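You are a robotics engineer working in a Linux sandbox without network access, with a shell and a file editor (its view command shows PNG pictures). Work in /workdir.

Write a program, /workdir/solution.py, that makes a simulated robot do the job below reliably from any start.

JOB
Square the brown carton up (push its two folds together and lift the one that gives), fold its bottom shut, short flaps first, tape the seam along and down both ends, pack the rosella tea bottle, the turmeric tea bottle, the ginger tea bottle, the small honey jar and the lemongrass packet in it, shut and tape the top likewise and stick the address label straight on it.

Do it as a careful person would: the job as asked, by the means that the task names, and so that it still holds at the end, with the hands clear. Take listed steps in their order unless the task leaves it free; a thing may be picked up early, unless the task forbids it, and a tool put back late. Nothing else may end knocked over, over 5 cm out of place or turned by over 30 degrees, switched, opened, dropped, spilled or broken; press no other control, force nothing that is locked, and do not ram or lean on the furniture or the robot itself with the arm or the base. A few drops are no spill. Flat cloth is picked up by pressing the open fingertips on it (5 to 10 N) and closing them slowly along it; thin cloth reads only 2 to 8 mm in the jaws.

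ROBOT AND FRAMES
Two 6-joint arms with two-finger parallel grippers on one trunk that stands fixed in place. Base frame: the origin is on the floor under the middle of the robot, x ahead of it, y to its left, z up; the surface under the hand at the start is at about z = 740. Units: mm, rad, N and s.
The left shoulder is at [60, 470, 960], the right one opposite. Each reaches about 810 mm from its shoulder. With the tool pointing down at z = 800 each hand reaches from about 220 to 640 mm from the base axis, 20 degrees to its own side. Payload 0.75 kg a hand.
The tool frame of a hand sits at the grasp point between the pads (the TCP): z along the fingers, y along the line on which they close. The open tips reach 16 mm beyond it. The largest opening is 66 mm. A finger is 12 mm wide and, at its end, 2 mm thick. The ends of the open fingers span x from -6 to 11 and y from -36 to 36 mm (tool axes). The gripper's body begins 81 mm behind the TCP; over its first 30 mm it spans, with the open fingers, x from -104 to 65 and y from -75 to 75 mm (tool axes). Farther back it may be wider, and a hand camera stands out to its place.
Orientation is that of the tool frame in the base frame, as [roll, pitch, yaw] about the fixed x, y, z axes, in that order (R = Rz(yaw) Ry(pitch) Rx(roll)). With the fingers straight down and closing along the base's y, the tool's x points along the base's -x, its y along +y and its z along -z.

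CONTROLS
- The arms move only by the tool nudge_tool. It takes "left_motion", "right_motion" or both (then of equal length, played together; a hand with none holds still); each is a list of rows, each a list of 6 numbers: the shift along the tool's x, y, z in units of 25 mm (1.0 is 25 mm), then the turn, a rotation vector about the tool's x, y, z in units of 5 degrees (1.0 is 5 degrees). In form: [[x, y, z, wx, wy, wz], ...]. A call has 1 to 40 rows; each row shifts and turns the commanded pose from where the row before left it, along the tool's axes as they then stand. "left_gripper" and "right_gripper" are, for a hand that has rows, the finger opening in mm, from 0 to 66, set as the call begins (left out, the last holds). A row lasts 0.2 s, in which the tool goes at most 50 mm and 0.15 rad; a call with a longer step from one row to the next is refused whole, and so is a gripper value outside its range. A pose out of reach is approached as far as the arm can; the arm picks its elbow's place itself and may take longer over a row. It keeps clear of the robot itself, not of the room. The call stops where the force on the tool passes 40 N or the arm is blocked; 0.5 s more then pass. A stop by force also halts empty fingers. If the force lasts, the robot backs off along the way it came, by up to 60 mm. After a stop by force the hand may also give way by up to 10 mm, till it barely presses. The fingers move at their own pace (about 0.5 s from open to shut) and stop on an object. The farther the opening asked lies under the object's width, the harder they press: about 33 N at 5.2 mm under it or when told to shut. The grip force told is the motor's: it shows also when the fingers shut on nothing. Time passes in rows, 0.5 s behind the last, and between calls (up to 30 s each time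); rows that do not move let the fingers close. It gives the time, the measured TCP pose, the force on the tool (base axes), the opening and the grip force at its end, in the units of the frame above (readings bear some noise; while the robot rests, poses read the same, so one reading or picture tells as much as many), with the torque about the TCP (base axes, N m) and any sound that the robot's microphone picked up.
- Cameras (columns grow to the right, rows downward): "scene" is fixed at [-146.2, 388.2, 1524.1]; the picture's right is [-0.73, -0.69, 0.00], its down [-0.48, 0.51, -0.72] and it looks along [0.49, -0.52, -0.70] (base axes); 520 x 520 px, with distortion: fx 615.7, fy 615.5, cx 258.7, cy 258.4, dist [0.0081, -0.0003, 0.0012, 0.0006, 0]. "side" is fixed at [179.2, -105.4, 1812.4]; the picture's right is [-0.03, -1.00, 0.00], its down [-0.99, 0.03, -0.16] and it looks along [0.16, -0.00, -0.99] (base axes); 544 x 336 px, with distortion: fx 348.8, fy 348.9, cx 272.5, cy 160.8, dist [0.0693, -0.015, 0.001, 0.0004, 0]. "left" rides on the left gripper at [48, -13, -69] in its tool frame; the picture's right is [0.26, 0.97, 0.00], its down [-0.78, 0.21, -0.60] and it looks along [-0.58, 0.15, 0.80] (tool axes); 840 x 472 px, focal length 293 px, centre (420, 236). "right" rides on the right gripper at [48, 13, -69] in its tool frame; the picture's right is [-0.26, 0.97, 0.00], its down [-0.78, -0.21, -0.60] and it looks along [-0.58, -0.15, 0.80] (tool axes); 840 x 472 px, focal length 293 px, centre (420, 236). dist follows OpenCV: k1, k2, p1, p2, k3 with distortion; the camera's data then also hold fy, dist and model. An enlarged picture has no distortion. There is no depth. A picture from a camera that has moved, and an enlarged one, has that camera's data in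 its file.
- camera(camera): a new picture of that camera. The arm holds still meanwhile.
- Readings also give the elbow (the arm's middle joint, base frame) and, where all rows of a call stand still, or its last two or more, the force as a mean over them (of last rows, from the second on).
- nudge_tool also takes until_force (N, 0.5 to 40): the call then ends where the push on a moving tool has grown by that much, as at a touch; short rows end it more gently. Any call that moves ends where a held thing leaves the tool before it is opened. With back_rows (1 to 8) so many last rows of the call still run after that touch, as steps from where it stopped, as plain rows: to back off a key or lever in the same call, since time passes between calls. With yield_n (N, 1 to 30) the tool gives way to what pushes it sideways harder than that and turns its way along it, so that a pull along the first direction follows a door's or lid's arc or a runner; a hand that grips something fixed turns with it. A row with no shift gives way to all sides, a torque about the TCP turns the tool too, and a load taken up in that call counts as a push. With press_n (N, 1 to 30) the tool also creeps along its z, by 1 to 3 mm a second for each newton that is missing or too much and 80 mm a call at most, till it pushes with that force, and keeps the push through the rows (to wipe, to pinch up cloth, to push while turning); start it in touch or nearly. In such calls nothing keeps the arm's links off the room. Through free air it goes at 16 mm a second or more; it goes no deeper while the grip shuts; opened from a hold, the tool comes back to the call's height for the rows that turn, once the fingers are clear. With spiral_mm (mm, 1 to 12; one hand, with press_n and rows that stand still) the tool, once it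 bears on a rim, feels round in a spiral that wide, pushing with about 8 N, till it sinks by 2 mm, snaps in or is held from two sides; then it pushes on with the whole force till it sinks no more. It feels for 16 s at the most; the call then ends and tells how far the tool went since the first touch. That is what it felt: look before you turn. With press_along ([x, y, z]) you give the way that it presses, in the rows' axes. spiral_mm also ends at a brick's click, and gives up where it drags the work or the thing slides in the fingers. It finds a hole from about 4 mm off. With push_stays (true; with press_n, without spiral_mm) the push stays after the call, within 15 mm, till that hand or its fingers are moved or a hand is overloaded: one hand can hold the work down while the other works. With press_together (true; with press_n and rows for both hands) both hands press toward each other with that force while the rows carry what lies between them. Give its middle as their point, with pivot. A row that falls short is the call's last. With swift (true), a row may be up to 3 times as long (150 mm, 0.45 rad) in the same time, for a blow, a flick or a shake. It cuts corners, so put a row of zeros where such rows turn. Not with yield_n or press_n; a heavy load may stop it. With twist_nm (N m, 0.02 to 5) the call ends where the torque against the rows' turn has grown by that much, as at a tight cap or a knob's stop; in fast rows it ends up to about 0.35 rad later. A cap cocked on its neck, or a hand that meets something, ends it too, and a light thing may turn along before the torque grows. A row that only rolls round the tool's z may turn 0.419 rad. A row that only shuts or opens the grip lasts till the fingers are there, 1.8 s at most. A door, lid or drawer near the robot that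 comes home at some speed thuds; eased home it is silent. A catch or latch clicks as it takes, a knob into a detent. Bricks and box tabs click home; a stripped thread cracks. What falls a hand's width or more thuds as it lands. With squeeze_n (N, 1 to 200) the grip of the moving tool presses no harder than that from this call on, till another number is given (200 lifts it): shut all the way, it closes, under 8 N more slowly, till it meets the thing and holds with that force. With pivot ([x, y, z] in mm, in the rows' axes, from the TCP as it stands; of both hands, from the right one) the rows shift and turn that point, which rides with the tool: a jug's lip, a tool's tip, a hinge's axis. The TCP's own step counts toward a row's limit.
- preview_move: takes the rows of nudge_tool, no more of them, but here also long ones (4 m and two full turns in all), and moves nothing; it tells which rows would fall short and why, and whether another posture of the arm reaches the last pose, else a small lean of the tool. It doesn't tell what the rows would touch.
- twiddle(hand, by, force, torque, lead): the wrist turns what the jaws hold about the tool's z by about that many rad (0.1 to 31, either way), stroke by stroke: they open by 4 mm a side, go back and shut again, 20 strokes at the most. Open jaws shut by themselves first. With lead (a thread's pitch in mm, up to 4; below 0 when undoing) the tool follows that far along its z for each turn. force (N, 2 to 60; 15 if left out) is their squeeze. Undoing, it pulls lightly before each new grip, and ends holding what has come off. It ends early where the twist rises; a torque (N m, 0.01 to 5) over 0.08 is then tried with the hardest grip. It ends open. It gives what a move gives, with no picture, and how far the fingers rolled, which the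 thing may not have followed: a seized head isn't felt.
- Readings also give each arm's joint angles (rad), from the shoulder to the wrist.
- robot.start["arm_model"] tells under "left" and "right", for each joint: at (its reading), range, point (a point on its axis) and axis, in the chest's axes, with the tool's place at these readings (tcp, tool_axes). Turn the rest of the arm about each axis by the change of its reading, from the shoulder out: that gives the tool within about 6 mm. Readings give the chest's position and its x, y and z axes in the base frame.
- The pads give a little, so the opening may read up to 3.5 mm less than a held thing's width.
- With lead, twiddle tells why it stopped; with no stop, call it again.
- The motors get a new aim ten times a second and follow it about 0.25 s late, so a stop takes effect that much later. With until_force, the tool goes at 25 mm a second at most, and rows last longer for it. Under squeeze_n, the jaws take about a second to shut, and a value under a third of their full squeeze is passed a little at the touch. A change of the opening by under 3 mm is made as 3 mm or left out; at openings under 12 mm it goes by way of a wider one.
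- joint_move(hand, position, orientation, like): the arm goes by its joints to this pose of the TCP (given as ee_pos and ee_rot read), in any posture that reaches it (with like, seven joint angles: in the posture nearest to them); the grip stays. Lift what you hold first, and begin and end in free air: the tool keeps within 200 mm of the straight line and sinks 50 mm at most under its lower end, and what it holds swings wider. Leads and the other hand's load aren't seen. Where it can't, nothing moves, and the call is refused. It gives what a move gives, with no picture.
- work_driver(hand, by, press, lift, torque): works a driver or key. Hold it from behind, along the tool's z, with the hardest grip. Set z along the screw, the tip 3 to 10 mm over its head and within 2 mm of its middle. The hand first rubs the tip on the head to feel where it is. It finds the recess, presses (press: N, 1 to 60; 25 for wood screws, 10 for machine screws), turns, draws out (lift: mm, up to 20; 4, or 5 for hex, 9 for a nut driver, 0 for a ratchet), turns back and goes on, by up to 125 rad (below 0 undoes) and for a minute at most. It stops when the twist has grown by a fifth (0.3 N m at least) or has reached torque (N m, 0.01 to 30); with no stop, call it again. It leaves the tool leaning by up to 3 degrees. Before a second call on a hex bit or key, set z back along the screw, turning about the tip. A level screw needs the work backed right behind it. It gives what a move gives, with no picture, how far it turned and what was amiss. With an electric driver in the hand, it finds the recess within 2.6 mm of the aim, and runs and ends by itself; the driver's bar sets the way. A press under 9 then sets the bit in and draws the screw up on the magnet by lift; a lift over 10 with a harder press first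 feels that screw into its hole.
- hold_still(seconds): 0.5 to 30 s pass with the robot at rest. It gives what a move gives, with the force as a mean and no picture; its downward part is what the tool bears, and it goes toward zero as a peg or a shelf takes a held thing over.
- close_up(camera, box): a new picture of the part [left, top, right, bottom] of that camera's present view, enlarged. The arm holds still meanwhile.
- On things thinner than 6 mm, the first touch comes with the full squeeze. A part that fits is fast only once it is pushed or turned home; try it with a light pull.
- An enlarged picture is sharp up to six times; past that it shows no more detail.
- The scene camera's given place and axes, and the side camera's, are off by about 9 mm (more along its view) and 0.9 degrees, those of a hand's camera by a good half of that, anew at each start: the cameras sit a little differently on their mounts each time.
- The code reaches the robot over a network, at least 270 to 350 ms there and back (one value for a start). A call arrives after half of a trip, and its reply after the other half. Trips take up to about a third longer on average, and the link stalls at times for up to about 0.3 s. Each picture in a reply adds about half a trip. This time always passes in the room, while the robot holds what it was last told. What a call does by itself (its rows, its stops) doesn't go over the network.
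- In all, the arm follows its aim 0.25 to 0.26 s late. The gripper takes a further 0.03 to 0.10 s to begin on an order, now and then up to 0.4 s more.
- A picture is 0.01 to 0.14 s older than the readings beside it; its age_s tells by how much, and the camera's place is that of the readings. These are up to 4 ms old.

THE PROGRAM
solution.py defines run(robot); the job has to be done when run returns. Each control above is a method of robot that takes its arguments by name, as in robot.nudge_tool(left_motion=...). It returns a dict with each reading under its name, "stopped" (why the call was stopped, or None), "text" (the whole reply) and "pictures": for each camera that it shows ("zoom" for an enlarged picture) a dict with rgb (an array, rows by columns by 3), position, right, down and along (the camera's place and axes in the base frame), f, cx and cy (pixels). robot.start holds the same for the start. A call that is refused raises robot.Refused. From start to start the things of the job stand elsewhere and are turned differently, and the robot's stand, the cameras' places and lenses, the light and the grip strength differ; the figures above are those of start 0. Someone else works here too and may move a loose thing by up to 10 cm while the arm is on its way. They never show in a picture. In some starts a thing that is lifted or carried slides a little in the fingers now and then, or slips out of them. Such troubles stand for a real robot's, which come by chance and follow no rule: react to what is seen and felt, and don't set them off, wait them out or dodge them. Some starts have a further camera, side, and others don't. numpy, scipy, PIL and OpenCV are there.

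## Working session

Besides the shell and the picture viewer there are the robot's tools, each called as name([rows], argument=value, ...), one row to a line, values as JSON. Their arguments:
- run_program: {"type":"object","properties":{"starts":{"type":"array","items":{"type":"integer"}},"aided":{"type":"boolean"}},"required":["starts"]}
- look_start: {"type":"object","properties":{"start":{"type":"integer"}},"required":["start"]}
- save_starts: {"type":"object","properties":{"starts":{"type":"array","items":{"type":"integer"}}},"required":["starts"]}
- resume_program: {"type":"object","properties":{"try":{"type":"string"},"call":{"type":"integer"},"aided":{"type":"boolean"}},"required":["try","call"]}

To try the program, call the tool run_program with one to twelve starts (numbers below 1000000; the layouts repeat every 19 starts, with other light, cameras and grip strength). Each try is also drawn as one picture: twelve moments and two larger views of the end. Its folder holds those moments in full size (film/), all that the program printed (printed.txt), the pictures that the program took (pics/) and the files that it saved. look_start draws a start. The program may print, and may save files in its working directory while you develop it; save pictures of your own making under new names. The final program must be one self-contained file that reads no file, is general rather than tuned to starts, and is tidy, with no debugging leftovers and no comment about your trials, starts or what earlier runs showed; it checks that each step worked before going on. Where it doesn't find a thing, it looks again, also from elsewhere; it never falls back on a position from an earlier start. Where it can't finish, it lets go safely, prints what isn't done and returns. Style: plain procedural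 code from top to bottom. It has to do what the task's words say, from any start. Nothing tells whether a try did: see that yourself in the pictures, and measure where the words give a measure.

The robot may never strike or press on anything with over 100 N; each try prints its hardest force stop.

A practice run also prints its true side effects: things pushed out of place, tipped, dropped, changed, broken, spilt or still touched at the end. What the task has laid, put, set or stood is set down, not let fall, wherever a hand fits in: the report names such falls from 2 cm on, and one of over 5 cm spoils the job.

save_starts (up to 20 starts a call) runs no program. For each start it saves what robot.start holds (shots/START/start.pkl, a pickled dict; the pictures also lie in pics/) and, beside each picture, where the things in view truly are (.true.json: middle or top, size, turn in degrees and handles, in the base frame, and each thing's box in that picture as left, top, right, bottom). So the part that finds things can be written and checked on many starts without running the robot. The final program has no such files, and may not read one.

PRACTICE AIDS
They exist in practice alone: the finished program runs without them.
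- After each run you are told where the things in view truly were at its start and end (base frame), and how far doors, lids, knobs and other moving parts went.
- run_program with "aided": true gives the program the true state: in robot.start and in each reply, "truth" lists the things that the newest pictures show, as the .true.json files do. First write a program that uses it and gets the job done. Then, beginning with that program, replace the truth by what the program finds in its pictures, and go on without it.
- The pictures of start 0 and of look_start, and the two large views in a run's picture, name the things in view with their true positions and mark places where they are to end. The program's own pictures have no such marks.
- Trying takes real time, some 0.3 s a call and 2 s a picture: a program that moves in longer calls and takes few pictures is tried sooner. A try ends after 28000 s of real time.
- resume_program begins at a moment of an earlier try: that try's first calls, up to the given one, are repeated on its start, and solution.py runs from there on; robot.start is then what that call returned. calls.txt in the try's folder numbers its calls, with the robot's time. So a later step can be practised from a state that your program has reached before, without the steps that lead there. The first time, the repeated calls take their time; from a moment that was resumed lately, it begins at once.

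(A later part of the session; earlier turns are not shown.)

```bash
cd /workdir/dev && cat lib.py
```

```text
import math
import numpy as np
import cv2
from scipy.spatial.transform import Rotation as Rot

TABLE = 740.0
X, Y, Z = np.eye(3)
rad = math.radians
deg = math.degrees
G = {"cmd": {}, "aim": {}, "way": {}, "push": {}, "load": {"left": None, "right": None}, "now": None, "robot": None,
     "point": {"left": np.zeros(3), "right": np.zeros(3)},
     "wood": {}, "room": {}, "fixed": {}, "goods": {}, "packed": {},
     "zero": {"left": np.zeros(6), "right": np.zeros(6)},
     "mount": {camera: np.zeros(6) for camera in ("left", "right", "scene", "side")}}
SHOULDER = {"left": np.array([60.0, 470.0, 960.0]), "right": np.array([60.0, -470.0, 960.0])}


class Trouble(Exception):
    pass


def unit(v):
    v = np.asarray(v, float)
    return v / np.linalg.norm(v)


def rotv(axis, angle):
    return Rot.from_rotvec(unit(axis) * angle).as_matrix()


def pose(p, R=None):
    T = np.eye(4)
    T[:3, 3] = p
    if R is not None:
        T[:3, :3] = R
    return T


def at(T, p):
    return np.asarray(p, float) @ T[:3, :3].T + T[:3, 3]


def raised(T, height):
    return shifted(T, Z * height)


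def inv(T):
    return pose(-T[:3, :3].T @ T[:3, 3], T[:3, :3].T)


def shifted(T, d):
    return pose(T[:3, 3] + np.asarray(d, float), T[:3, :3])


def axes(z, x):
    """Tool axes with the fingers along z and the camera's side toward x."""
    z = unit(z)
    x = unit(np.asarray(x, float) - np.dot(x, z) * z)
    return np.column_stack([x, np.cross(z, x), z])


def down(heading, lean=0.0):
    """Fingers down, the back of the hand toward heading, the tips leaning that way."""
    h = np.array([math.cos(heading), math.sin(heading), 0.0])
    return axes(-Z * math.cos(lean) + h * math.sin(lean), -h * math.cos(lean) - Z * math.sin(lean))


def blend(A, B, t):
    w = Rot.from_matrix(A[:3, :3].T @ B[:3, :3]).as_rotvec()
    return pose(A[:3, 3] + t * (B[:3, 3] - A[:3, 3]), A[:3, :3] @ Rot.from_rotvec(w * t).as_matrix())


def turn_between(A, B):
    return Rot.from_matrix(A[:3, :3].T @ B[:3, :3]).magnitude()


def Rx(a):
    c, s = math.cos(a), math.sin(a)
    return np.array([[1, 0, 0], [0, c, -s], [0, s, c]])


def Ry(a):
    c, s = math.cos(a), math.sin(a)
    return np.array([[c, 0, s], [0, 1, 0], [-s, 0, c]])


def Rz(a):
    c, s = math.cos(a), math.sin(a)
    return np.array([[c, -s, 0], [s, c, 0], [0, 0, 1]])


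UPPER, FORE, HAND, BEND = 305.9, 300.0, 199.7, 0.1974
LIMITS = np.array([[-3.054, 3.054], [-1.815, 1.221], [0.2, 3.106], [-3.054, 3.054], [-1.832, 2.199], [-3.054, 3.054]])
STIFFNESS = np.array([67.0, 200.0, 240.0, 80.0, 140.0, 10.0])
TOOL = np.array([[0, 0, 1], [0, 1, 0], [-1, 0, 0]], float)


def fk(hand, q):
    """Tool pose, elbow and wrist for the six joint angles."""
    s = -1 if hand == "left" else 1
    R = Rz(s * q[0])
    elbow = SHOULDER[hand] + R @ Ry(q[1] + BEND) @ Z * UPPER
    R = R @ Ry(q[1] + q[2] - math.pi / 2)
    wrist = elbow + R @ X * FORE
    R = R @ Rx(s * q[3]) @ Ry(q[4]) @ Rx(s * q[5])
    return pose(wrist + R @ X * HAND, R @ TOOL), elbow, wrist


def ik(hand, T, flip=False):
    """Joint angles (elbow up) for a tool pose, or None where the wrist cannot get there."""
    s = -1 if hand == "left" else 1
    w = T[:3, 3] - T[:3, 2] * HAND - SHOULDER[hand]
    d = np.linalg.norm(w)
    if not 60 < d < UPPER + FORE:
        return None
    heading = math.atan2(w[1], w[0])
    up = math.atan2(math.hypot(w[0], w[1]), w[2]) - math.acos((UPPER ** 2 + d * d - FORE ** 2) / (2 * UPPER * d))
    q1 = up - BEND
    q2 = math.pi - math.acos((UPPER ** 2 + FORE ** 2 - d * d) / (2 * UPPER * FORE)) + BEND
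    M = (Rz(heading) @ Ry(q1 + q2 - math.pi / 2)).T @ T[:3, :3] @ TOOL.T
    k = -1 if flip else 1
    q4 = k * math.acos(np.clip(M[0, 0], -1, 1))
    q3 = math.atan2(k * M[1, 0], -k * M[2, 0])
    q5 = math.atan2(k * M[0, 1], k * M[0, 2])
    return np.array([s * heading, q1, q2, s * q3, q4, s * q5])


def within(q, margin):
    return (q > LIMITS[:, 0] + margin).all() and (q < LIMITS[:, 1] - margin).all()


def follow(hand, poses, q, margin=0.02):
    """The joints along a path from q on, or None if it leaves their range or makes the wrist jump."""
    out = []
    for T in poses:
        options = [a for a in (ik(hand, T), ik(hand, T, True)) if a is not None]
        if not options:
            return None
        new = min(options, key=lambda a: np.abs(a - q).sum())
        if np.abs(new - q).max() > 1.2 or not within(new - G["zero"][hand], margin):
            G["why"] = (len(out), q.round(2).tolist(), new.round(2).tolist())
            return None
        q = new
        out.append(q)
    return np.array(out)


def read_joints(hand):
    return np.delete(np.array(G["now"][hand + "_joint angles"]), 2)


def read_tool(hand):
    now = G["now"]
    return pose(now[hand + "_ee_pos"], Rot.from_euler("xyz", now[hand + "_ee_rot"]).as_matrix())


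def joints(hand):
    return read_joints(hand) + G["zero"][hand]


def tool(hand):
    """Where the tool truly is: its reading, corrected by the joints' zeros."""
    return fk(hand, joints(hand))[0] @ inv(fk(hand, read_joints(hand))[0]) @ read_tool(hand)


def force(hand):
    return np.array(G["now"][hand + "_contact_force"])


def gap(hand):
    return G["now"][hand + "_finger_gap"]


def call(name, **args):
    try:
        reply = getattr(G["robot"], name)(**args)
    except G["robot"].Refused as why:
        raise Trouble(f"a call was refused ({why})")
    if "left_ee_pos" in reply:
        G["now"] = reply
    G["last"] = reply
    return reply


def jacobian(hand, q, point=(0, 0, 0)):
    """How a point that rides with the tool shifts (mm) and turns for each joint's turn."""
    T = fk(hand, q)[0]
    moved = [fk(hand, q + 1e-5 * e)[0] for e in np.eye(6)]
    return np.array([np.r_[at(M, point) - at(T, point), Rot.from_matrix(M[:3, :3] @ T[:3, :3].T).as_rotvec()] for M in moved]).T / 1e-5


def lag(hand, q, way):
    """How far the joints rest off their command, by sag and friction, after turning that way (-1 to 1)."""
    T, elbow, wrist = fk(hand, q)
    turn = q[0] * (-1 if hand == "left" else 1)
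    e, w, t = ((p - SHOULDER[hand]) @ [math.cos(turn), math.sin(turn), 0] for p in (elbow, wrist, T[:3, 3]))
    upper, fore = (0.5 * e + w + 0.3 * t) / 1.8, (w + 0.4 * t) / 1.4 - e
    sag = np.array([0, 52e-6 * upper, 24e-6 * fore, 0, 0, 0])
    friction = np.array([0.0025, 38e-6 * abs(upper), 24e-6 * abs(fore), 0.002, 0.0035, 0.001])
    return sag - friction * way


def give(hand, q, push):
    """The joints' lead that makes the tool push with that force (N), its load's weight borne."""
    torque = jacobian(hand, q, G["point"][hand])[:3].T @ push if np.any(push) else np.zeros(6)
    if G["load"][hand]:
        weight, point = G["load"][hand]
        torque += jacobian(hand, q, point)[2] * weight
    return torque / 1000 / STIFFNESS


def count(a, b, step, turn):
    return max(1, math.ceil(np.linalg.norm(b[:3, 3] - a[:3, 3]) / step), math.ceil(turn_between(a, b) / turn))


def rows(start, poses):
    out = []
    for T in poses:
        D = inv(start) @ T
        out.append([float(v) for v in np.r_[D[:3, 3] / 25, Rot.from_matrix(D[:3, :3]).as_rotvec() / rad(5)]])
        start = T
    return out


def per_hand(value, hand, default=None):
    return value.get(hand, default) if isinstance(value, dict) else default if value is None else value


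def move(left=None, right=None, step=25.0, turn=0.11, grip=None, push=None, rest=0, **options):
    """Straight moves through the given poses; two hands' lists are played side by side.

    The commands lead the poses by the joints' sag and friction and by what the push at the end takes."""
    goals = {h: g if isinstance(g, list) else [g] for h, g in (("left", left), ("right", right)) if g is not None}
    poses = {h: [G["aim"][h]] for h in goals}
    for i in range(max(len(g) for g in goals.values())):
        ends = {h: (poses[h][-1], g[min(i, len(g) - 1)]) for h, g in goals.items()}
        n = max(count(a, b, step, turn) for a, b in ends.values())
        for h, (a, b) in ends.items():
            poses[h] += [blend(a, b, (k + 1) / n) for k in range(n)]
    plan = {}
    for h in goals:
        qs = follow(h, poses[h] + [poses[h][-1]] * rest, joints(h))
        if qs is None:
            raise Trouble(f"the {h} hand cannot reach {np.round(poses[h][-1][:3, 3])}")
        way, before, after = G["way"][h], G["push"][h], np.array(per_hand(push, h, np.zeros(3)), float)
        plan[h] = []
        for k in range(1, len(qs)):
            way = np.clip(way + (qs[k] - qs[k - 1]) / 0.001, -1, 1)
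            now = before + (after - before) * min(1, k / min(3, len(qs) - 1))
            q = qs[k] - lag(h, qs[k], way) + give(h, qs[k], now) - G["zero"][h]
            plan[h].append((fk(h, q)[0], fk(h, qs[k])[0], way, now))
    for i in range(0, len(plan[h]), 40):
        args = dict(options)
        for h in plan:
            args[h + "_motion"] = rows(G["cmd"][h], [p[0] for p in plan[h][i:i + 40]])
            if per_hand(grip, h) is not None:
                args[h + "_gripper"] = float(per_hand(grip, h))
        reply = call("nudge_tool", **args)
        stopped = reply["stopped"] or next((k for k in reply if "out of reach" in k), None)
        if stopped:
            forget()
            raise Trouble(f"a move was stopped ({stopped})")
        for h in plan:
            G["cmd"][h], G["aim"][h], G["way"][h], G["push"][h] = plan[h][i:i + 40][-1]


def forget():
    """After a stop the commands are those under which the hands rest where they are."""
    for h in SHOULDER:
        q, still = joints(h), np.zeros(6)
        G["cmd"][h] = fk(h, q - lag(h, q, still) + give(h, q, np.zeros(3)) - G["zero"][h])[0]
        G["aim"][h], G["way"][h], G["push"][h] = tool(h), still, np.zeros(3)


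def mv(hand, goal, **options):
    move(**{hand: goal}, **options)


def rel(hand, shift, **options):
    mv(hand, shifted(G["aim"][hand], shift), **options)


def between(hand, A, B, n=10):
    """Poses from A to B with the joints turning evenly."""
    a, b = ik(hand, A), ik(hand, B)
    return [A, B] if a is None or b is None else [fk(hand, q)[0] for q in np.linspace(a, b, n + 1)]


def settle(hand, T, mask=(1, 1, 1), tolerance=1.0):
    """Go to a pose and correct the aim by the readings; returns the aim's offset."""
    offset = np.zeros(3)
    for _ in range(3):
        mv(hand, shifted(T, offset), step=6)
        miss = (T[:3, 3] - tool(hand)[:3, 3]) * mask
        if np.abs(miss).max() < tolerance:
            break
        offset += miss
    return offset


def swing(hand, goal):
    """Turn the joints to these angles; this also ties the arm's command to a known pose."""
    way = np.clip((goal - joints(hand)) / 0.005, -1, 1)
    q = goal - lag(hand, goal, way) + give(hand, goal, np.zeros(3)) - G["zero"][hand]
    T, C = fk(hand, goal)[0], fk(hand, q)[0]
    reply = call("joint_move", hand=hand, position=[float(v) for v in C[:3, 3]],
                 orientation=[float(v) for v in Rot.from_matrix(C[:3, :3]).as_euler("xyz")],
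                 like=[float(v) for v in np.insert(q, 2, 0)])
    if reply["stopped"]:
        forget()
        raise Trouble(f"a move was stopped ({reply['stopped']})")
    G["cmd"][hand], G["aim"][hand], G["way"][hand], G["push"][hand] = C, T, way, np.zeros(3)


def begin(robot):
    G["robot"] = robot
    G["now"] = G["last"] = robot.start
    if "left_ee_pos" not in robot.start:
        call("hold_still", seconds=0.5)
    forget()
```

```bash
cd /workdir/dev && cat s2.py s3.py
```

```text
CORNER = (-6, 0, 16)
# Opening of the tube and tilt of its lowest wall, lean of the left and the right hand (degrees), squeeze (N), share of the way made.
SQUEEZE = ((30, 4, 18, 22, 14, 0.13), (45, 6, 28, 20, 11, 0.33), (60, 6, 40, 20, 8, 0.57), (75, 6, 46, 20, 6, 0.8), (84, 4, 50, 20, 5, 1))
OVERBEND = 136
WALLS, STILTS, UPRIGHT = 131, 207, 138


def folds(opening, tilt):
    """The left and the right fold in the flat carton's frame."""
    a, c = rad(tilt), rad(opening - tilt)
    return np.array([0, 220 * math.cos(a) - 110, 220 * math.sin(a)]), np.array([0, -150 * math.cos(c) - 110, 150 * math.sin(c)])


def fold_hands(F, points, leans, turn):
    """Both hands, fingers shut, with their leading corners at two points of the carton's frame."""
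    return [F @ tip_at(p, down(heading, rad(lean)), CORNER) for p, lean, heading in zip(points, leans, (rad(turn - 90), rad(90)))]


def lying_frame(F, shear):
    """The rim's frame of the opened tube that lies in the flat carton's frame F."""
    return F @ pose([-WALLS / 2, 78.5 * math.sin(rad(shear)), 78.5 * math.cos(rad(shear))], Ry(-math.pi / 2))


def tube_balls(B, shear):
    panels = panels_of(B, shear, (0, 0, 0, 0), STILTS)
    return np.array([[*(a + (b - a) * u + (c - a) * v), 3] for a, b, c, _ in panels for u in np.linspace(0, 1, 9) for v in np.linspace(0, 1, 5)])


def flat_balls(F):
    points = grid((-140, 141), (-260, 111), 8, 20).reshape(-1, 3) + [0, 5, 0]
    return np.c_[at(F, points), np.full(len(points), 6)]


def fixtures():
    return obstacles("table", "flat", "carton", "inside", *GOODS)


def opened_poses(F0, F1, turn):
    """Both hands' poses from the flat carton in F0 to the opened tube in F1."""
    first = fold_hands(F0, ([0, 115, 2], [0, -270, 2]), (12, 22), turn)
    later = [fold_hands(blend(F0, F1, share), folds(opening, tilt), leans, turn) for opening, tilt, *leans, _, share in SQUEEZE]
    return list(zip([raised(T, 60) for T in first], first, *later))


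def pinch_pose(B, tilt=0, back=0):
    """The left hand on the free edge of the upper long flap."""
    R = Ry(rad(tilt)) @ axes([0, -math.sin(rad(40)), -math.cos(rad(40))], Y)
    return B @ pose([76.8, 45, 65], R) @ pose([0, 0, -back])


def tipped(B, degrees):
    """The lying tube's frame when it is tipped over its far lower edge."""
    edge = B @ pose([-78.5, 0, -STILTS])
    return edge @ pose([0, 0, 0], Ry(rad(degrees))) @ inv(edge) @ B


def standing_path(B):
    """The tube's frames from tipped up to standing at the work place, with the most room that the left arm's reach allows."""
    middle, best = pose([0, 0, -WALLS / 2]), (-1000, None)
    first, last, yaw = tipped(B, 25) @ middle, raised(G["work"], STILTS) @ middle, math.atan2(-B[0, 1], B[1, 1])
    for late in (1, 2, 4, 0.5):
        path = []
        for s in np.linspace(0, 1, 13)[1:]:
            tip = rad(25 + 65 * min(1, s * 1.2))
            C = pose(blend(first, last, s)[:3, 3], Rz(yaw + (heading_of(G["work"]) - yaw) * s ** late) @ Ry(tip - math.pi / 2))
            C[2, 3] = TABLE + 141.5 * math.sin(tip) + 78.5 * math.cos(tip) + 18
            wrist = at(pinch_pose(C @ inv(middle)), [0, 0, -HAND]) - SHOULDER["left"]
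            C[:2, 3] -= unit(wrist[:2]) * max(0, np.linalg.norm(wrist[:2]) - math.sqrt(594 ** 2 - wrist[2] ** 2))
            path.append(C @ inv(middle))
        room = min(distance(np.vstack([tube_balls(C, 0) for C in path]), fixtures()), room_for("left", [pinch_pose(C) for C in path], 4, fixtures()))
        best = max(best, (min(room, 25), path), key=lambda b: b[0])
    return best


def squaring_plan():
    """Where the flat carton is best opened, where the tube is to end, and how the left hand is turned for it."""
    solids, nearest, ends, starts = fixtures(), max(322, G["table"]["near"] + 95), [], []
    for x in nearest + np.array([0, 15, 30]):
        for y in range(-290, -209, 10):
            for turn in (0, 15, 30):
                F = pose([x, y, TABLE])
                left, right = opened_poses(F, F, turn)
                room = min(room_for("left", left[-1:], 0, solids), room_for("right", right[-1:], 0, solids),
                           distance(tube_balls(lying_frame(F, OVERBEND - 90), OVERBEND - 90), solids),
                           room_for("left", [pinch_pose(lying_frame(shifted(F, [0, -10, 0]), -4), 25, back) for back in (0, 50)], 36, solids) + 10)
                ends.append((min(room, 20) - turn / 15 - abs(y + 240) / 20 - (x - nearest) / 30, F, turn))
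    _, F1, turn = max(ends, key=lambda e: e[0])
    for x in nearest + np.arange(-5, 80, 10):
        for y in range(-250, -69, 10):
            F = pose([x, y, TABLE])
            room = min(flat_room(F, F1, turn), 2 + min(flat_room(shifted(F, d), F1, turn) for d in ([8, -8, 0], [0, 10, 0])))
            starts.append((min(room, 20) - abs(x - F1[0, 3]) / 20 - np.linalg.norm(F[:3, 3] - G["flat"][:3, 3]) / 40, F))
    note("plan", round(max(e[0] for e in ends), 1), round(max(s[0] for s in starts), 1), show_frame(max(starts, key=lambda s: s[0])[1]), show_frame(F1), turn)  #D
    return max(starts, key=lambda s: s[0])[1], F1, turn


def flat_room(F0, F1, turn):
    solids, (left, right) = fixtures(), opened_poses(F0, F1, turn)
    return min(distance(flat_balls(F0), solids) + 4, room_for("left", left[:4], 0, solids), room_for("right", right[:4], 0, solids))


def drag_path(F, goal):
    """Frames through which the flat carton slides to the goal; it only turns while it slides."""
    solids, best = fixtures(), (-1000, None)
    need = 280 * abs(wrapped(heading_of(goal) - heading_of(F)))
    for dx in range(-90, 91, 30):
        for dy in range(-90, 91, 30):
            via = shifted(blend(F, goal, 0.5), [dx, dy, 0])
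            path = [blend(a, b, t) for a, b in ((F, via), (via, goal)) for t in (0.25, 0.5, 0.75, 1)]
            spots = np.array([at(C, [0, -130, 0]) for C in [F] + path])
            length = np.linalg.norm(np.diff(spots, axis=0), axis=1).sum()
            room = min(distance(np.vstack([flat_balls(C) for C in path[1:]]), solids), spots[:, 0].min() - G["table"]["near"] - 70)
            best = max(best, (min(room, 15) - abs(length - need) / 25, path), key=lambda b: b[0])
    return best[1]


def busy_balls(plan):
    """Balls that cover the room which opening the carton, standing it up and working on it take."""
    F0, F1, turn = plan
    F, B = G["flat"], raised(G["work"], UPRIGHT)
    drag = [] if fit_to_open(F, plan) else drag_path(F, F0)
    left = list(opened_poses(F0 if drag else F, F1, turn)[0]) + [pivot_pose(raised(G["work"], 92), back) for back in (0, 35)]
    balls = [flat_balls(C) for C in drag] + [arm_balls("left", ik("left", T), 0) for T in left]
    balls += [tube_balls(C, 0) for C in standing_path(lying_frame(F1, 0))[1]] + [tube_balls(lying_frame(F1, OVERBEND - 90), OVERBEND - 90)]
    return np.vstack(balls + [[(*at(B, [120, y, -70]), 45) for y in range(-100, 101, 40)]])


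def fit_to_open(F, plan):
    _, F1, turn = plan
    return abs(heading_of(F)) < rad(7) and -32 < F[0, 3] - F1[0, 3] < 80 and flat_room(F, F1, turn) > min(8, flat_room(*plan) - 5)


def look_for_flat():
    rest()
    G["flat"] = sought(find_flat, "flat carton", views_of(at(G["flat"], [0, -75, 0]), 300))
    audit_carton("flat")  #D


def drag(goal):
    """Slide the flat carton toward the goal under the right hand's open fingertips, which also push against its friction."""
    F, path = G["flat"], drag_path(G["flat"], goal)
    D = tip_at([0, -130, 9], F[:3, :3].T @ down(bearing("right", at(F, [0, -130, 0]))))
    go("right", raised(F @ D, 50), 66)
    mv("right", raised(F @ D, 13), step=12)
    mv("right", F @ D, step=3)
    D = raised(D, (tool("right") - F @ D)[2, 3])
    mv("right", F @ D, push=-10 * Z, rest=3)
    for leg in (path[:4], path[4:]):
        way = (leg[-1] @ D - G["aim"]["right"])[:3, 3]
        mv("right", [C @ D for C in leg], push=4.5 * way / max(10, np.linalg.norm(way)) - 10 * Z, step=6, turn=0.03)
        st("dragged", ["right"])  #D
    rel("right", [0, 0, 0], rest=2)
    rel("right", [0, 0, 60], step=10)
    G["flat"] = goal
    look_for_flat()


def touch(hand, T):
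    """Lower bit by bit onto the table, which is expected near pose T; returns the pose in which the hand lies on it."""
    mv(hand, raised(T, 20), step=15)
    mv(hand, raised(T, 11), step=3)
    free = (tool(hand) - G["aim"][hand])[2, 3]
    for height in range(9, -6, -2):
        mv(hand, raised(T, height))
        if (tool(hand) - G["aim"][hand])[2, 3] > free + 2.4:
            break
    st(f"touch {height} {tool(hand)[2, 3] - T[2, 3]:.1f}", [hand])  #D
    return raised(T, tool(hand)[2, 3] - T[2, 3])


def open_tube(F1, turn):
    """Push the two folds together, lift the right one, and bend the tube past square so that it stays so."""
    F, R = G["flat"], G["flat"][:3, :3]
    left, right = fold_hands(F, ([0, 115, 0], [0, -270, 0]), (12, 22), turn)
    go("left", raised(left, 60), 0)
    go("right", raised(right, 60), 0)
    left, right = raised(touch("left", left), -2), raised(touch("right", right), 3)
    right = shifted(right, settle("right", shifted(right, R @ [0, 5, 0]), tolerance=0.6) + R @ [0, 22, 0])
    mv("right", right, step=3)
    for push in (9, 18):
        move(left, right, push={"left": R @ [0, -0.85 * push, -7], "right": R @ [0, push, 0]}, rest=2)
    mv("right", shifted(right, R @ [0, 3, 35]), push=R @ [0, 18, 0], step=3)
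    st("lifted"); cs()  #D
    offsets = np.array([at(inv(F) @ tool(hand), CORNER) for hand in SHOULDER]) - folds(16.4, 0)
    if abs(offsets[0, 1] - offsets[1, 1] - 4) > 14:
        raise Trouble("the fingertips did not catch the carton's folds")
    for opening, tilt, *leans, push, share in SQUEEZE:
        left, right = fold_hands(blend(F, F1, share), offsets + folds(opening, tilt), leans, turn)
        squeeze = unit(at(left, CORNER) - at(right, CORNER)) * push
        move(left, right, push={"left": -squeeze, "right": squeeze}, step=8, turn=0.04)
        st(opening); cs()  #D
    for opening, push in ((88, [0, 4, -12]), (100, [0, 3, -12]), (115, [0, 2, -11]), (OVERBEND, [0, 0, -9]), (115, [0, 0, -4]), (100, [0, 0, -1]), (88, [0, 0, 0])):
        if opening == 100 and push[1]:
            rel("left", [0, 30, 40], step=10)
            rel("left", [0, 75, 110], step=15)
        mv("right", fold_hands(F1, offsets + folds(opening, 0), (50, 20), turn)[1], push=push, step=8, rest=3 * (opening == OVERBEND))
        st(opening, ["right"]); cs()  #D
    rel("right", [0, -25, 25], step=8)
    del G["room"]["flat"]
    place_carton(B=lying_frame(shifted(F1, offsets.mean(0) * [1, 1, 0]), -2), shear=-2, flaps=(0, 0, 0, 0), depth=STILTS)


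def views_from_above(ends, out):
    """Pictures of the carton that the right hand takes from over its ends, and those of the fixed cameras."""
    B, views = G["carton"]["B"], []
    top = max(np.vstack(panels_of(**G["carton"]))[:, 2].max() + 45, B[2, 3] + 110)
    for side in ends:
        heading = math.atan2(-side * B[1, 1], -side * B[0, 1])
        poses = [pose([*at(B, [0, (out - k * 4) * side, 0])[:2], top], down(heading, rad(6 - k * 2))) for k in range(12)]
        go("right", next((T for T in poses if room_for("right", [T], 66, G["room"]["board"]) > 20), poses[-1]), 66)
        views.append(picture("right"))
    return views + views_of(at(B, [0, 0, -50]), 240, ())


def look_at_carton(span, flap_span=0, ends=(1, -1), out=85):
    """Measure the opened carton anew, in a wider search if it is not where it should be; returns the views."""
    views, believed = views_from_above(ends, out), dict(G["carton"])
    keep("carton", views)  #D
    for search in (span, 45, 100):
        place_carton(**believed)
        score = fit_carton(views, search, flap_span)
        audit_carton(f"carton {score:.2f}")  #D
        if score > 0.36:
            return views
    raise Trouble("the carton is not seen in the shape that it should have")


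def square_up():
    plan = squaring_plan()
    for _ in range(10):
        make_room(busy_balls(plan))
        try:
            if not fit_to_open(G["flat"], plan):
                drag(plan[0])
                continue
            open_tube(*plan[1:])
        except Trouble as why:
            note("TROUBLE", why)  #D
            withdraw(*SHOULDER)
            look_for_flat()
            continue
        rest("right", "left")
        look_at_carton(25)
        return
    raise Trouble("the carton does not open")


def lift_tube():
    """Pinch the upper bottom flap, turn the tube upright and set it on its top flaps at the work place."""
    B, goal = G["carton"]["B"], raised(G["work"], STILTS)
    room, path = standing_path(B)
    note("standing room", round(room, 1))  #D
    rest("right")
    go("left", pinch_pose(B, 25, 50), 36)
    mv("left", pinch_pose(B, 25), step=8)
    rel("left", [0, 0, 0], grip=0, rest=5, squeeze_n=12)
    st("pinch", ["left"]); cs()  #D
    mv("left", pinch_pose(tipped(B, 6), 19), step=3)
    mv("left", [pinch_pose(tipped(B, a), 25 - a) for a in (10, 15, 20, 25)], step=8, grip=0, squeeze_n=200)
    st("tipped", ["left"]); spy()  #D
    if not 0.8 < gap("left") < 7:
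        raise Trouble("the flap is not in the jaws")
    G["load"]["left"] = (1.1, [0, 0, 110])
    mv("left", [pinch_pose(C) for C in path], step=12, turn=0.07)
    st("carried", ["left"]); spy()  #D
    aim = goal
    for _ in range(3):
        mv("left", pinch_pose(raised(aim, 10)), step=8)
        mv("left", pinch_pose(raised(aim, -2)), step=4)
        place_carton(B=goal, shear=-6)
        look_at_carton(25, ends=[-1])
        seen = G["carton"]["B"]
        if np.linalg.norm(seen[:2, 3] - goal[:2, 3]) < 6 and turn_between(seen, goal) < rad(2.5):
            break
        rel("left", [0, 0, 12], step=4)
        aim = goal @ inv(seen) @ aim


def stand_up():
    for _ in range(4):
        try:
            lift_tube()
        except Trouble as why:
            note("TROUBLE", why)  #D
        G["load"]["left"] = None
        set_grip("left", 30, squeeze_n=200)
        mv("left", G["aim"]["left"] @ pose([0, 0, -55]), step=10)
        rest("left")
        look_at_carton(15, 15)
        if G["carton"]["B"][2, 2] > 0.9:
            return
    raise Trouble("the carton does not stand up")


def pivot_pose(C, back=0):
    """The left hand's shut fingertips on the axis about which the carton is turned over."""
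    return C @ tip_at([78.5 + back, 0, 10], down(rad(205), rad(52)), (2, 0, 15))


SIDES = {"left": 1, "right": -1}


def edge_on(out, lean, camera):
    """A hand that leans toward out, with its closing line in that plane and its camera on the given side."""
    return axes(-Z * math.cos(rad(lean)) - out * math.sin(rad(lean)), camera)


def on_flap(B, out, fold, reach, R, clear, end=(2, 0, 15), along=0):
    """The pose with a fingertip off a flap's outer face (clear below 0: off its inner), and the way it pushes the flap."""
    c, s = math.cos(rad(fold)), math.sin(rad(fold))
    hinge, face = out * 76.8 if out[0] else out * 111.5 - Z * 3.5, out * c + Z * s
    point = hinge + reach * (Z * c - out * s) + clear * face + along * np.cross(Z, out)
    return B @ tip_at(point, R, end), -np.sign(clear) * B[:3, :3] @ face


def work_flaps(fingers, folds_, push=0, clear=2):
    """Take both hands along their flaps through these folds; fingers(hand, fold, clear) gives their poses."""
    ways = {hand: [fingers(hand, fold, clear) for fold in folds_] for hand in SIDES}
    move(*[[T for T, _ in way] for way in ways.values()], push={hand: way[-1][1] * push for hand, way in ways.items()}, step=6 + 6 * (clear > 9))
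    behind = [(way[-1][0] - tool(hand))[:3, 3] @ way[-1][1] for hand, way in ways.items()]
    st(f"fold {folds_[-1]} behind {np.round(behind)}"); cs()  #D
    if push and (max(behind) > 17 or max(np.linalg.norm((way[-1][0] - tool(hand))[:3, 3]) for hand, way in ways.items()) > 30):
        work_flaps(fingers, [folds_[-1] / 2, 0], clear=6)
        raise Trouble("a flap does not give")


def fold_short_flaps():
    """Bend both short flaps in past level, askew enough to squeeze the open tube square; they spring back part of the way."""
    B, skew = G["carton"]["B"], 36 * (G["carton"]["depth"] == STILTS and G["carton"]["shear"] < 3)

    def fingers(hand, fold, clear):
        side, stages = SIDES[hand], (20, 90, 130, 145)
        lean = np.interp(fold, stages, (20 + 11 * side, 20, 12, 4))
        tilt = np.interp(fold, stages, (27, 30, 33, 33) if hand == "left" else (-12, -2, 12, 13))
        along = 32 + skew / 4 if hand == "left" else np.interp(fold, (90, 120), (skew * 3 / 4 - 32, -28))
        R = Ry(rad(tilt)) @ edge_on(side * Y, lean, X)
        return on_flap(B, side * Y, fold, np.interp(fold, stages, (52, 52, 50, 44)), R, clear, along=along)

    for hand in SIDES:
        go(hand, raised(fingers(hand, 0, 32)[0], 30), 0)
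    work_flaps(fingers, [0], clear=27)
    work_flaps(fingers, [0], clear=6)
    for folds_, push in (([10, 20], 2), ([30, 45], 4), ([60], 4), ([75], 4), ([90], 4), ([110, 125], 4), ([110, 95, 80, 60], 0)):
        work_flaps(fingers, folds_, push)
    move(*[shifted(G["aim"][hand], B[:3, 1] * 30 * side + [0, 40 * side, 60]) for hand, side in SIDES.items()])
    place_carton(flaps=[*G["carton"]["flaps"][:2], 72, 72])


def crease(side, peak):
    """Pinch a folded short flap toward its wall, to the peak angle, and ease it off again; False if the hand stuck."""
    B, slant = G["carton"]["B"], rad(180 - peak)
    least = max(12.5, 3 + (1.75 + 38 * math.sin(slant)) / math.cos(slant))
    openings = np.linspace(48, least, max(2, int((48 - least) / 7) + 1))
    wall = 114.5 * side + 30 * math.tan(rad(G["carton"]["shear"]))

    def over_wall(opening, z):
        return B @ tip_at([30, wall + side * (max(0, opening - 48) - opening / 2), z], down(0, rad(20)), (2, 0, 15))

    go("right", over_wall(55, 100), 55)
    offset = settle("right", over_wall(55, 50), (1, 1, 0), 1.5)
    mv("right", shifted(over_wall(55, -41), offset), push=[0, 0, -3], step=5)
    st("crease down", ["right"])  #D
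    deep = (tool("right") - G["aim"]["right"])[2, 3] < 10
    for opening in [*openings, *openings[-2::-1], 55] if deep else []:
        mv("right", shifted(over_wall(opening, -41), offset), push=[0, 0, -3], grip=opening, rest=2)
        st(f"crease {opening:.0f}", ["right"]); spy()  #D
    mv("right", shifted(over_wall(55, 20), offset), step=3)
    mv("right", over_wall(55, 100))
    return deep


def level_short_flaps():
    """Crease the short flaps ever more sharply till they stay level, for the long ones jam on them otherwise."""
    peaks = {1: 135, -1: 135}
    for _ in range(6):
        look_at_carton(10, 30)
        flaps = dict(zip(peaks, G["carton"]["flaps"][2:]))
        slack = [side for side in peaks if flaps[side] < 87 and peaks[side] < 171]
        if not slack:
            return
        for side in slack:
            peak = min(171, peaks[side] + (92 - flaps[side]) / 0.75)
            note("peak", side, peak)  #D
            if crease(side, peak):
                peaks[side], flaps[side] = peak, 90
        place_carton(flaps=[*G["carton"]["flaps"][:2], *flaps.values()])


def fold_long_flaps():
    """Bend both long flaps down; they spring back half way."""
    B, spread = G["carton"]["B"], 75 * math.sin(rad(max(0, -min(G["carton"]["flaps"][:2]))))

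    def fingers(hand, fold, clear):
        return on_flap(B, SIDES[hand] * X, fold, 52, B[:3, :3].T @ down(bearing(hand, B[:3, 3]), rad(40)), clear)

    for hand in SIDES:
        go(hand, raised(fingers(hand, 0, 37 + spread)[0], 55), 0)
    work_flaps(fingers, [0], clear=32 + spread)
    work_flaps(fingers, [0], 2 * (spread > 10), clear=6)
    for folds_, push in (([10, 20], 3), ([32], 4), ([45], 4), ([60, 75], 4), ([90], 6), ([75, 60, 45], 0)):
        work_flaps(fingers, folds_, push)
    move(*[shifted(G["aim"][hand], B[:3, 0] * 30 * side + Z * 50) for hand, side in SIDES.items()])
    place_carton(flaps=[47, 47, 90, 90])


def fold_flaps():
    """Fold the short flaps and then the long ones."""
    for _ in range(4):
        try:
            if min(G["carton"]["flaps"][2:]) < 55:
                fold_short_flaps()
                rest("left")
            if max(G["carton"]["flaps"][:2]) < 25:
                level_short_flaps()
            fold_long_flaps()
            rest("left")
            look_at_carton(15, 25)
            if min(G["carton"]["flaps"][:2]) > 33:
                return
        except Trouble as why:
            note("TROUBLE", why)  #D
            withdraw(*SIDES)
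            rest()
            look_at_carton(25, 50)
    raise Trouble("the flaps do not stay folded")


def spread_flaps(peak):
    """Bend both long flaps outward, each with one finger of an open hand."""
    B = G["carton"]["B"]

    def fingers(hand, fold, clear):
        side = SIDES[hand]
        R = Rx(rad(-30)) @ edge_on(X, 24, Y) if hand == "left" else edge_on(-X, 10, Y)
        return on_flap(B, side * X, -fold, 55, R, -clear, (2, -33 * np.sign(side * R[0, 1]), 15), 10 * side)

    for hand in ("right", "left"):
        go(hand, raised(fingers(hand, 0, 27)[0], 50), 66)
    work_flaps(fingers, [0], clear=27)
    work_flaps(fingers, [0], clear=9)
    for folds_, push in (([10, 20], 3), ([30, 45], 4), ([60, peak], 4), ([55, 35], 0)):
        work_flaps(fingers, [min(fold, peak) for fold in folds_], push)
    move(*[raised(fingers(hand, 20, 12)[0], 60) for hand in SIDES])
    place_carton(flaps=[45 - peak, 45 - peak, *G["carton"]["flaps"][2:]])
```

```bash
cd /workdir/dev && cat room.py s4.py
```

```text
REST = {"left": pose([360, 430, 1000], down(rad(-80), rad(20))), "right": pose([360, -440, 1080], down(rad(80), rad(20)))}


def solid(T, xs, ys, zs, radius=0):
    """A box in a frame, grown by a radius."""
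    low, high = np.array([xs, ys, zs], float).T
    return inv(T @ pose((low + high) / 2)), (high - low) / 2, radius


def furnish(near, far):
    """The table, the board behind it and the robot's own stand as obstacles."""
    world, wide = np.eye(4), (-2000, 2000)
    G["room"]["table"] = [solid(world, (near, 2000), wide, (0, TABLE))]
    G["room"]["board"] = [solid(pose([far, 0, TABLE], Ry(rad(12))), (0, 300), (-480, 120), (0, 420))]
    G["room"]["stand"] = [solid(world, (-500, 172), wide, (0, 834))] + [solid(pose(p), (0, 0), (0, 0), (-130, -20), 88) for p in SHOULDER.values()]


def hand_balls(hand, opening):
    """Balls (x, y, z, radius) in the tool's axes that cover a hand and its wrist."""
    balls = [(51, -13 if hand == "left" else 13, -82, 18), (30, 0, -98, 14), (-58, 0, -118, 29), (-88, 0, -118, 29),
             (0, 0, -130, 42), (0, 0, -165, 42), (0, 0, -200, 47)]
    balls += [(x, y, -88, 15) for x in (-12, 12) for y in np.linspace(-62, 62, 7)]
    for z in (13, 5, -6, -20, -38, -60):
        r = 0.2 * (16 - z) + 1.5
        wide = 6 + 0.34 * (16 - z) - r
        balls += [(x, side * (opening / 2 + r - 1), z, r) for side in (-1, 1) for x in (-wide, wide)]
    return np.array(balls, float)


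def carried(T, balls):
    return np.c_[at(T, balls[:, :3]), balls[:, 3]]


def arm_balls(hand, q, opening):
    T, elbow, wrist = fk(hand, q)
    forearm = np.c_[np.linspace(wrist, elbow, 7)[1:], np.full(6, 42)]
    return np.vstack([carried(T, hand_balls(hand, opening)), forearm])


def distance(balls, solids):
    """The least gap between balls and solids."""
    if not solids:
        return 1000.0
    frames, halves, radii = (np.array(column) for column in zip(*solids))
    d = np.abs(balls[:, :3] @ frames[:, :3, :3].transpose(0, 2, 1) + frames[:, None, :3, 3]) - halves[:, None]
    return float((np.linalg.norm(np.maximum(d, 0), axis=2) + np.minimum(d.max(2), 0) - radii[:, None] - balls[:, 3]).min())


def obstacles(*without):
    return [s for name, solids in G["room"].items() if not name.startswith(without) for s in solids]


def posture(hand, T, flip=False):
    """Joint angles for a pose that lies well within the arm's reach, else None."""
    q = ik(hand, T, flip)
    if q is None or np.linalg.norm(at(T, [0, 0, -HAND]) - SHOULDER[hand]) > 599 or abs(q[4]) < 0.15:
        return None
    return q if within(q - G["zero"][hand], 0.06) else None


def room_for(hand, poses, opening, solids, load=None):
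    """The least gap that the arm and its load keep at these poses; -1000 if one is out of reach."""
    postures = [posture(hand, T) for T in poses]
    if any(q is None for q in postures) or (len(poses) > 1 and np.abs(np.diff(postures, axis=0)).max() > 2.5):
        return -1000.0
    balls = [arm_balls(hand, q, opening) for q in postures] + ([] if load is None else [carried(T, load) for T in poses])
    return distance(np.vstack(balls), solids)


def route(hand, start, goal):
    """Joint angles at which to stop on a free way to the goal."""
    other = "left" if hand == "right" else "right"
    solids, others = obstacles(), arm_balls(other, joints(other), gap(other))

    def room(q):
        balls = arm_balls(hand, q, gap(hand))
        apart = np.linalg.norm(balls[:, None, :3] - others[:, :3], axis=2) - balls[:, 3:] - others[:, 3]
        return min(distance(balls, solids), apart.min() - 25)

    ends = [(fk(hand, q)[0][:3, 3], room(q)) for q in (start, goal)]

    def free(q):
        need = min(25, *(gap_ + 0.15 * np.linalg.norm(fk(hand, q)[0][:3, 3] - p) for p, gap_ in ends)) - 4
        return within(q - G["zero"][hand], 0.01) and room(q) > need

    chance = np.random.default_rng(0)
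    for spread in np.linspace(0, 0.7, 1500):
        vias = [start + (goal - start) * t + chance.normal(0, spread, 6) for t in (0.25, 0.75)] if spread else []
        legs = list(zip([start] + vias, vias + [goal]))
        if all(free(q) and q[2] > 0.45 for q in vias) and all(
                free(q) for a, b in legs for q in np.linspace(a, b, 3 + int(np.abs(b - a).max() / 0.05))[1:-1]):
            return [q for a, b in legs for q in np.linspace(a, b, 2 + int((np.abs(b - a) * [1, 1, 1, 0.8, 1, 0.3]).max() / 0.9))[1:]]
    raise Trouble(f"the {hand} hand finds no free way")


def set_grip(hand, opening, **options):
    return rel(hand, [0, 0, 0], grip=opening, rest=3, **options)


def go(hand, T, opening=None, flip=False):
    """Take an empty hand to a pose by a free way, its fingers set first."""
    if opening is not None and abs(gap(hand) - opening) > 2:
        set_grip(hand, opening, squeeze_n=200)
    goal = ik(hand, T, flip)
    if goal is None:
        raise Trouble(f"the {hand} hand cannot reach {np.round(T[:3, 3])}")
    for q in route(hand, joints(hand), goal):
        swing(hand, q)


def rest(*hands):
    for hand in hands or SHOULDER:
        if np.abs(G["aim"][hand] - REST[hand]).max() > 0.01:
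            go(hand, REST[hand], 66)


def withdraw(*hands):
    """Back the hands out along their fingers and upward, as far as they can."""
    for hand in hands:
        back = -G["aim"][hand][:3, 2]
        for shift in (40 * back + 30 * Z, 40 * back, 20 * back):
            if ik(hand, shifted(G["aim"][hand], shift)) is not None:
                rel(hand, shift, step=10)
                break


def tip_at(point, R, end=(4, 0, 16)):
    """The pose with the fingers' ends at a point."""
    return pose(np.asarray(point, float) - R @ end, R)


def bearing(hand, point):
    return math.atan2(point[1] - SHOULDER[hand][1], point[0] - SHOULDER[hand][0])


NOSE, ROLLER, HANDLE = np.array([153.5, -17, -29]), np.array([141.5, -50.5, 0]), np.array([-58, -17, -6])
SWIVEL = 40
GUN_STAND = pose([375, -490, TABLE + 29], Rz(rad(12)))


def on_gun(K, rise=0, turn=math.pi):
    """The hand's pose on the gun that lay in frame K and is raised about its nose; at first it swivels in the jaws."""
    return K @ pose(NOSE + Ry(rad(rise)) @ (G["handle"] - NOSE), Ry(rad(max(0, rise - SWIVEL))) @ down(turn))


def over_seam(B, y, z, pitch, x=0):
    """The hand's pose that brings the gun's roller to a point of the rim's frame."""
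    return B @ pose([x, y, z], Rx(-rad(pitch)) @ np.column_stack([-Z, -Y, -X])) @ pose(-ROLLER) @ G["in gun"]


def bear_gun(D):
    """Note the hand's pose in the frame of the gun that it carries."""
    G["in gun"], G["handle"] = D, np.array([D[0, 3], *HANDLE[1:]])
    G["point"]["right"], G["load"]["right"] = at(inv(D), ROLLER), (4.5, at(inv(D), [20, 0, 0]))


def holds_gun():
    return 17 < gap("right") < 30


def slide_path(K, goal, turn):
    return [on_gun(blend(K, goal, t), 2, turn) for t in np.linspace(0, 1, 9)]


def hoist_path():
    """From the reared gun to the gun that hangs beside the carton, the long way round, which unwinds the wrist."""
    B = G["carton"]["B"]
    first, last = raised(on_gun(GUN_STAND, 64), 30), over_seam(B, -175, 0, 0, -260)
    turn = math.pi + heading_of(B) - heading_of(GUN_STAND)
    return [pose(blend(first, last, t)[:3, 3], Rz(turn * t) @ on_gun(GUN_STAND, 64 + 26 * t)[:3, :3]) for t in np.linspace(0, 1, 9)]


def look_for_gun():
    rest("right")
    G["gun"] = sought(find_gun, "tape gun", [picture("right")] + views_of(G["gun"][:3, 3], 280, ()))


def grip_gun(turn):
    """Close on the lying gun's handle after a last look at it."""
    K = G["gun"]
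    go("right", raised(on_gun(K, 0, turn), 75), 60)
    offset = settle("right", raised(on_gun(K, 0, turn), 45), (1, 1, 0), 1.5)
    view, points = picture("right"), grid(*(K[:2, 3:] + [-220, 220]), TABLE + 36, 2)
    score, seen = places(chart([view], "blue", points), points, [((-88, -17), (64, 10), 0)], [heading_of(K)])[0]
    note("handle", round(score, 2), at(inv(K), seen[:3, 3])[:2]); keep("hover", [view])  #D
    if score < 0.3 or (np.abs(at(inv(K), seen[:3, 3])[:2]) > [22, 9]).any():
        raise Trouble("the tape gun is not where it was")
    mv("right", shifted(on_gun(K, 0, turn), offset), step=6)
    rel("right", [0, 0, 0], grip=0, rest=5, squeeze_n=200)
    st("gun gripped", ["right"])  #D
    if not holds_gun():
        raise Trouble("the tape gun is not in the jaws")


def leave_gun():
    G["load"]["right"], G["point"]["right"], G["handle"] = None, np.zeros(3), HANDLE
    set_grip("right", 60)
    withdraw("right")


def gauge_gun():
    """Measure how the gun hangs in the jaws."""
    K = tool("right") @ inv(G["in gun"])
    views = views_of(K[:3, 3], 200, ["right"])
    keep("gauge", views)  #D

    def hanging(x):
        return K @ pose(G["handle"] + [x[1], 0, x[2]], Ry(rad(x[0])) @ Rz(rad(x[3]))) @ pose(-G["handle"])

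    for spans in ((10, 10, 6, 4), (20, 25, 8, 6)):
        x, score = fit(views, lambda x: [at(hanging(x), part) for part in GUN], spans, dark=True)
        note("gauge", x, round(score, 2)); audit_gun(hanging(x))  #D
        if holds_gun() and score > 0.37:
            return bear_gun(inv(hanging(x)) @ tool("right"))
    raise Trouble("the tape gun does not hang right in the jaws")


def take_gun():
    """Slide the gun to where the arm can swing it, rear it up and lift it."""
    G["handle"], home = HANDLE, G.setdefault("gun home", G["gun"])
    if np.linalg.norm((home - G["gun"])[:3, 3]) > 35:
        G["gun home"] = G["gun"]
    if room_for("right", slide_path(G["gun"], GUN_STAND, math.pi), 22, []) < 0:
        grip_gun(0)
        mv("right", slide_path(G["gun"], GUN_STAND, 0) + [on_gun(GUN_STAND, 0, 0)], step=8, turn=0.05)
        leave_gun()
        G["gun"] = GUN_STAND
    grip_gun(math.pi)
    mv("right", slide_path(G["gun"], GUN_STAND, math.pi), step=8, turn=0.05)
    mv("right", [on_gun(GUN_STAND, rise) for rise in (10, 20, 30, 40, 50, 62)], step=12)
    if not holds_gun():
        raise Trouble("the tape gun slipped from the jaws")
    bear_gun(pose(HANDLE, Ry(-rad(SWIVEL)) @ down(math.pi)))
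    del G["room"]["gun"]
    mv("right", hoist_path(), step=18)


def put_gun_back():
    """Stand the gun on its nose, lay it down and slide it to where it lay."""
    home = G["gun home"]
    mv("right", hoist_path()[::-1], step=18)
    mv("right", on_gun(GUN_STAND, 62), step=5)
    G["load"]["right"], G["point"]["right"] = None, np.zeros(3)
    mv("right", [on_gun(GUN_STAND, rise) for rise in (50, 40, 30, 20, 10, 2)], step=10)
    for share in np.linspace(0, 1, 11):
        end = pose(home[:3, 3], blend(home, GUN_STAND, share)[:3, :3])
        if room_for("right", slide_path(GUN_STAND, end, math.pi), 22, []) > 0:
            mv("right", slide_path(GUN_STAND, end, math.pi) + [on_gun(end)], step=8, turn=0.05)
            note("gun turned by", round(deg(turn_between(home, end))))  #D
            break
    G["gun"] = end


def astride(z):
    """The left hand, open, with a fingertip on each long flap."""
    return G["carton"]["B"] @ tip_at([0, 30, z], down(rad(-102), rad(50)))


def beside_seam(z):
    return G["carton"]["B"] @ tip_at([52, -10, z], down(rad(-160), rad(42)))


def hold_shut(hand_at, opening, heights):
    """Press the left hand's fingertips down on the long flaps."""
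    for z, push in heights:
        mv("left", hand_at(z), push=[0, 0, -push], grip=opening, step=10 if z > 25 else 5, rest=2 * (z < 5))
    st("hold", ["left"]); cs()  #D
    if not -9 < (tool("left") - hand_at(0))[2, 3] < 14:
        raise Trouble("the flaps are not held shut")


def roller():
    """Where the gun's roller is, along the seam and over the rim."""
    return at(inv(G["carton"]["B"]) @ tool("right"), G["point"]["right"])[1:]


def roll(stations, push=(0, 0), step=5, **options):
    """Roll the gun through stations (y, z, pitch) while the left hand holds the carton against it; returns what was heard."""
    B = G["carton"]["B"]
    pushes = {"right": B[:3, :3] @ [0, *push], "left": B[:3, :3] @ [0, max(0, -0.6 * push[0]), -15]}
    move(G["aim"]["left"], [over_seam(B, *s) for s in stations], step, push=pushes, **options)
    heard = str(G["now"].get("heard"))
    audit_roller(stations[-1], push, heard)  #D
    if not holds_gun() or np.abs(roller() - stations[-1][:2]).max() > 27:
        raise Trouble("the tape gun does not follow the carton")
    return heard


def tape_end(side, heights, pitch):
    """Roll the gun along an end wall through these heights, and press harder where the tape is not heard to unwind."""
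    roll([(135 * side, heights[0], pitch), (124 * side, heights[0], pitch)], step=4)
    push = 8
    for z in heights:
        while "rip" not in roll([(124 * side, z, pitch)], (-push * side, 0), rest=2) and push < 11:
            push += 1.5


def tape_top(stations):
    """Roll along the seam; downward the arm is stiff, so the aim follows the height at which the roller is found."""
    for y in stations:
        if roller()[1] < -2:
            raise Trouble("the tape gun is not on the flaps")
        roll([(y, roller()[1], 0)], (1, -8), rest=1)


def first_pitch():
    """How far the gun's nose can be turned toward the far end before the hand nears the board or the end of its reach."""
    B, butt = G["carton"]["B"], carried(inv(G["in gun"]), np.array([[-143, -17, 0, 20.0]]))
    for pitch in (-24, -21, -18, -15):
        if room_for("right", [over_seam(B, -138, z, pitch) for z in (-51, 8)], 22, G["room"]["board"], butt) > 12:
            return pitch
    return -12


def lay_tape():
    """One strip up the far end, along the seam and down the near end, where the blade cuts it."""
    B, pitch = G["carton"]["B"], first_pitch()
    go("left", astride(80), 66)
    hold_shut(astride, 66, ((60, 0), (40, 2), (20, 8), (4, 13), (2, 16)))
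    mv("right", [over_seam(B, -152, -30, -5, -110), over_seam(B, -146, -51, pitch + 5)], step=18)
    gauge_gun()
    tape_end(-1, (-51, -29, -7), pitch)
    roll([(-130, -5, pitch), (-132, 8, pitch), (-128, 22, pitch / 2), (-118, 34, 0)], step=4)
    gauge_gun()
    roll([(-105, 28, 0), (-101, 13, 0)], step=3)
    tape_top((-101, -101, -80, -48))
    rel("left", [0, 0, 0], rest=2)
    rel("left", [0, 20, 35], step=10)
    hold_shut(beside_seam, 0, ((30, 0), (2, 0), (2, 12)))
    tape_top((-10, 30, 70, 100, 116))
    roll([(130, 24, 5), (138, 18, 60)], turn=0.06)
    gauge_gun()
    roll([(140, 0, 60)])
    tape_end(1, (-15, -33, -53), 60)
    for pitch in (48, 40, 33, 26):
        if "snap" in roll([(124, -53, pitch)], (-6.5, 0), turn=0.03):
            return
    raise Trouble("the blade does not cut the tape")


def leave_seam():
    """Take the gun off the carton, from wherever it is, and then the left hand."""
    B, (y, z) = G["carton"]["B"], roller()
    pitch = deg(math.atan2(*-(inv(B) @ G["aim"]["right"] @ inv(G["in gun"]))[1:3, 0]))
    out = y + 30 * np.sign(y) * (z < 5)
    if np.abs(G["aim"]["right"] - hoist_path()[-1]).max() > 1:
        mv("right", over_seam(B, out, z + 8, pitch), step=6)
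        mv("right", [over_seam(B, out, 40, max(0, min(pitch, 30))), over_seam(B, min(out, -60), 50, 0, -220), hoist_path()[-1]], step=18)
    rel("left", [0, 0, 0], rest=2)
    rel("left", [0, 30, 60], step=10)
    rest("left")


def tape_shares(views):
    """On how much of the seam and of both ends tape is seen, by its colour against the card beside it."""
    B, slope, xs = G["carton"]["B"], math.tan(rad(G["carton"]["shear"])), (-50, -12, 12, 50)
    faces = [(Z, [[(x, y, 3) for x in xs] for y in range(-100, 101, 10)])]
    faces += [(side * Y, [[(x, side * 113.5 + x * slope, z) for x in xs] for z in (-14, -22, -30, -38)]) for side in (-1, 1)]
    shares = []
    for normal, cells in faces:
        points, seen = at(B, cells), False
        for view in views:
            if unit(view["T"][:3, 3] - points.mean((0, 1))) @ B[:3, :3] @ normal > 0.2:
                c = sampled(view, cv2.blur(tint(view), (3, 3)), points)[..., 1:]
                tape, card = c[:, 1:3], c[:, [0, 3]]
                seen = seen | ((tape - card < [-0.08, -0.12]).all(-1) & (np.abs(card + [0.05, 0]) < [0.12, 0.22]).all(-1))
        shares.append(np.mean(np.atleast_2d(seen).any(1)))
    note("taped", np.round(shares, 2).tolist())  #D
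    return shares


def tape_seam():
    """Tape the folded flaps, put the gun back and see that the tape lies as it should."""
    for _ in range(5):
        try:
            take_gun()
            try:
                gauge_gun()
                lay_tape()
            except Trouble as why:
                note("TROUBLE", why)  #D
            leave_seam()
            if holds_gun():
                gauge_gun()
                put_gun_back()
        except Trouble as why:
            note("TROUBLE", why)  #D
            if holds_gun() and tool("right")[2, 3] > TABLE + 60:
                put_gun_back()
        leave_gun()
        look_for_gun()
        place_carton(flaps=[70, 70, 90, 90])
        views = look_at_carton(15, 30, out=160)
        if min(tape_shares(views)) > 0.9:
            return place_carton(flaps=[90, 90, 90, 90])
    raise Trouble("the tape does not hold")
```

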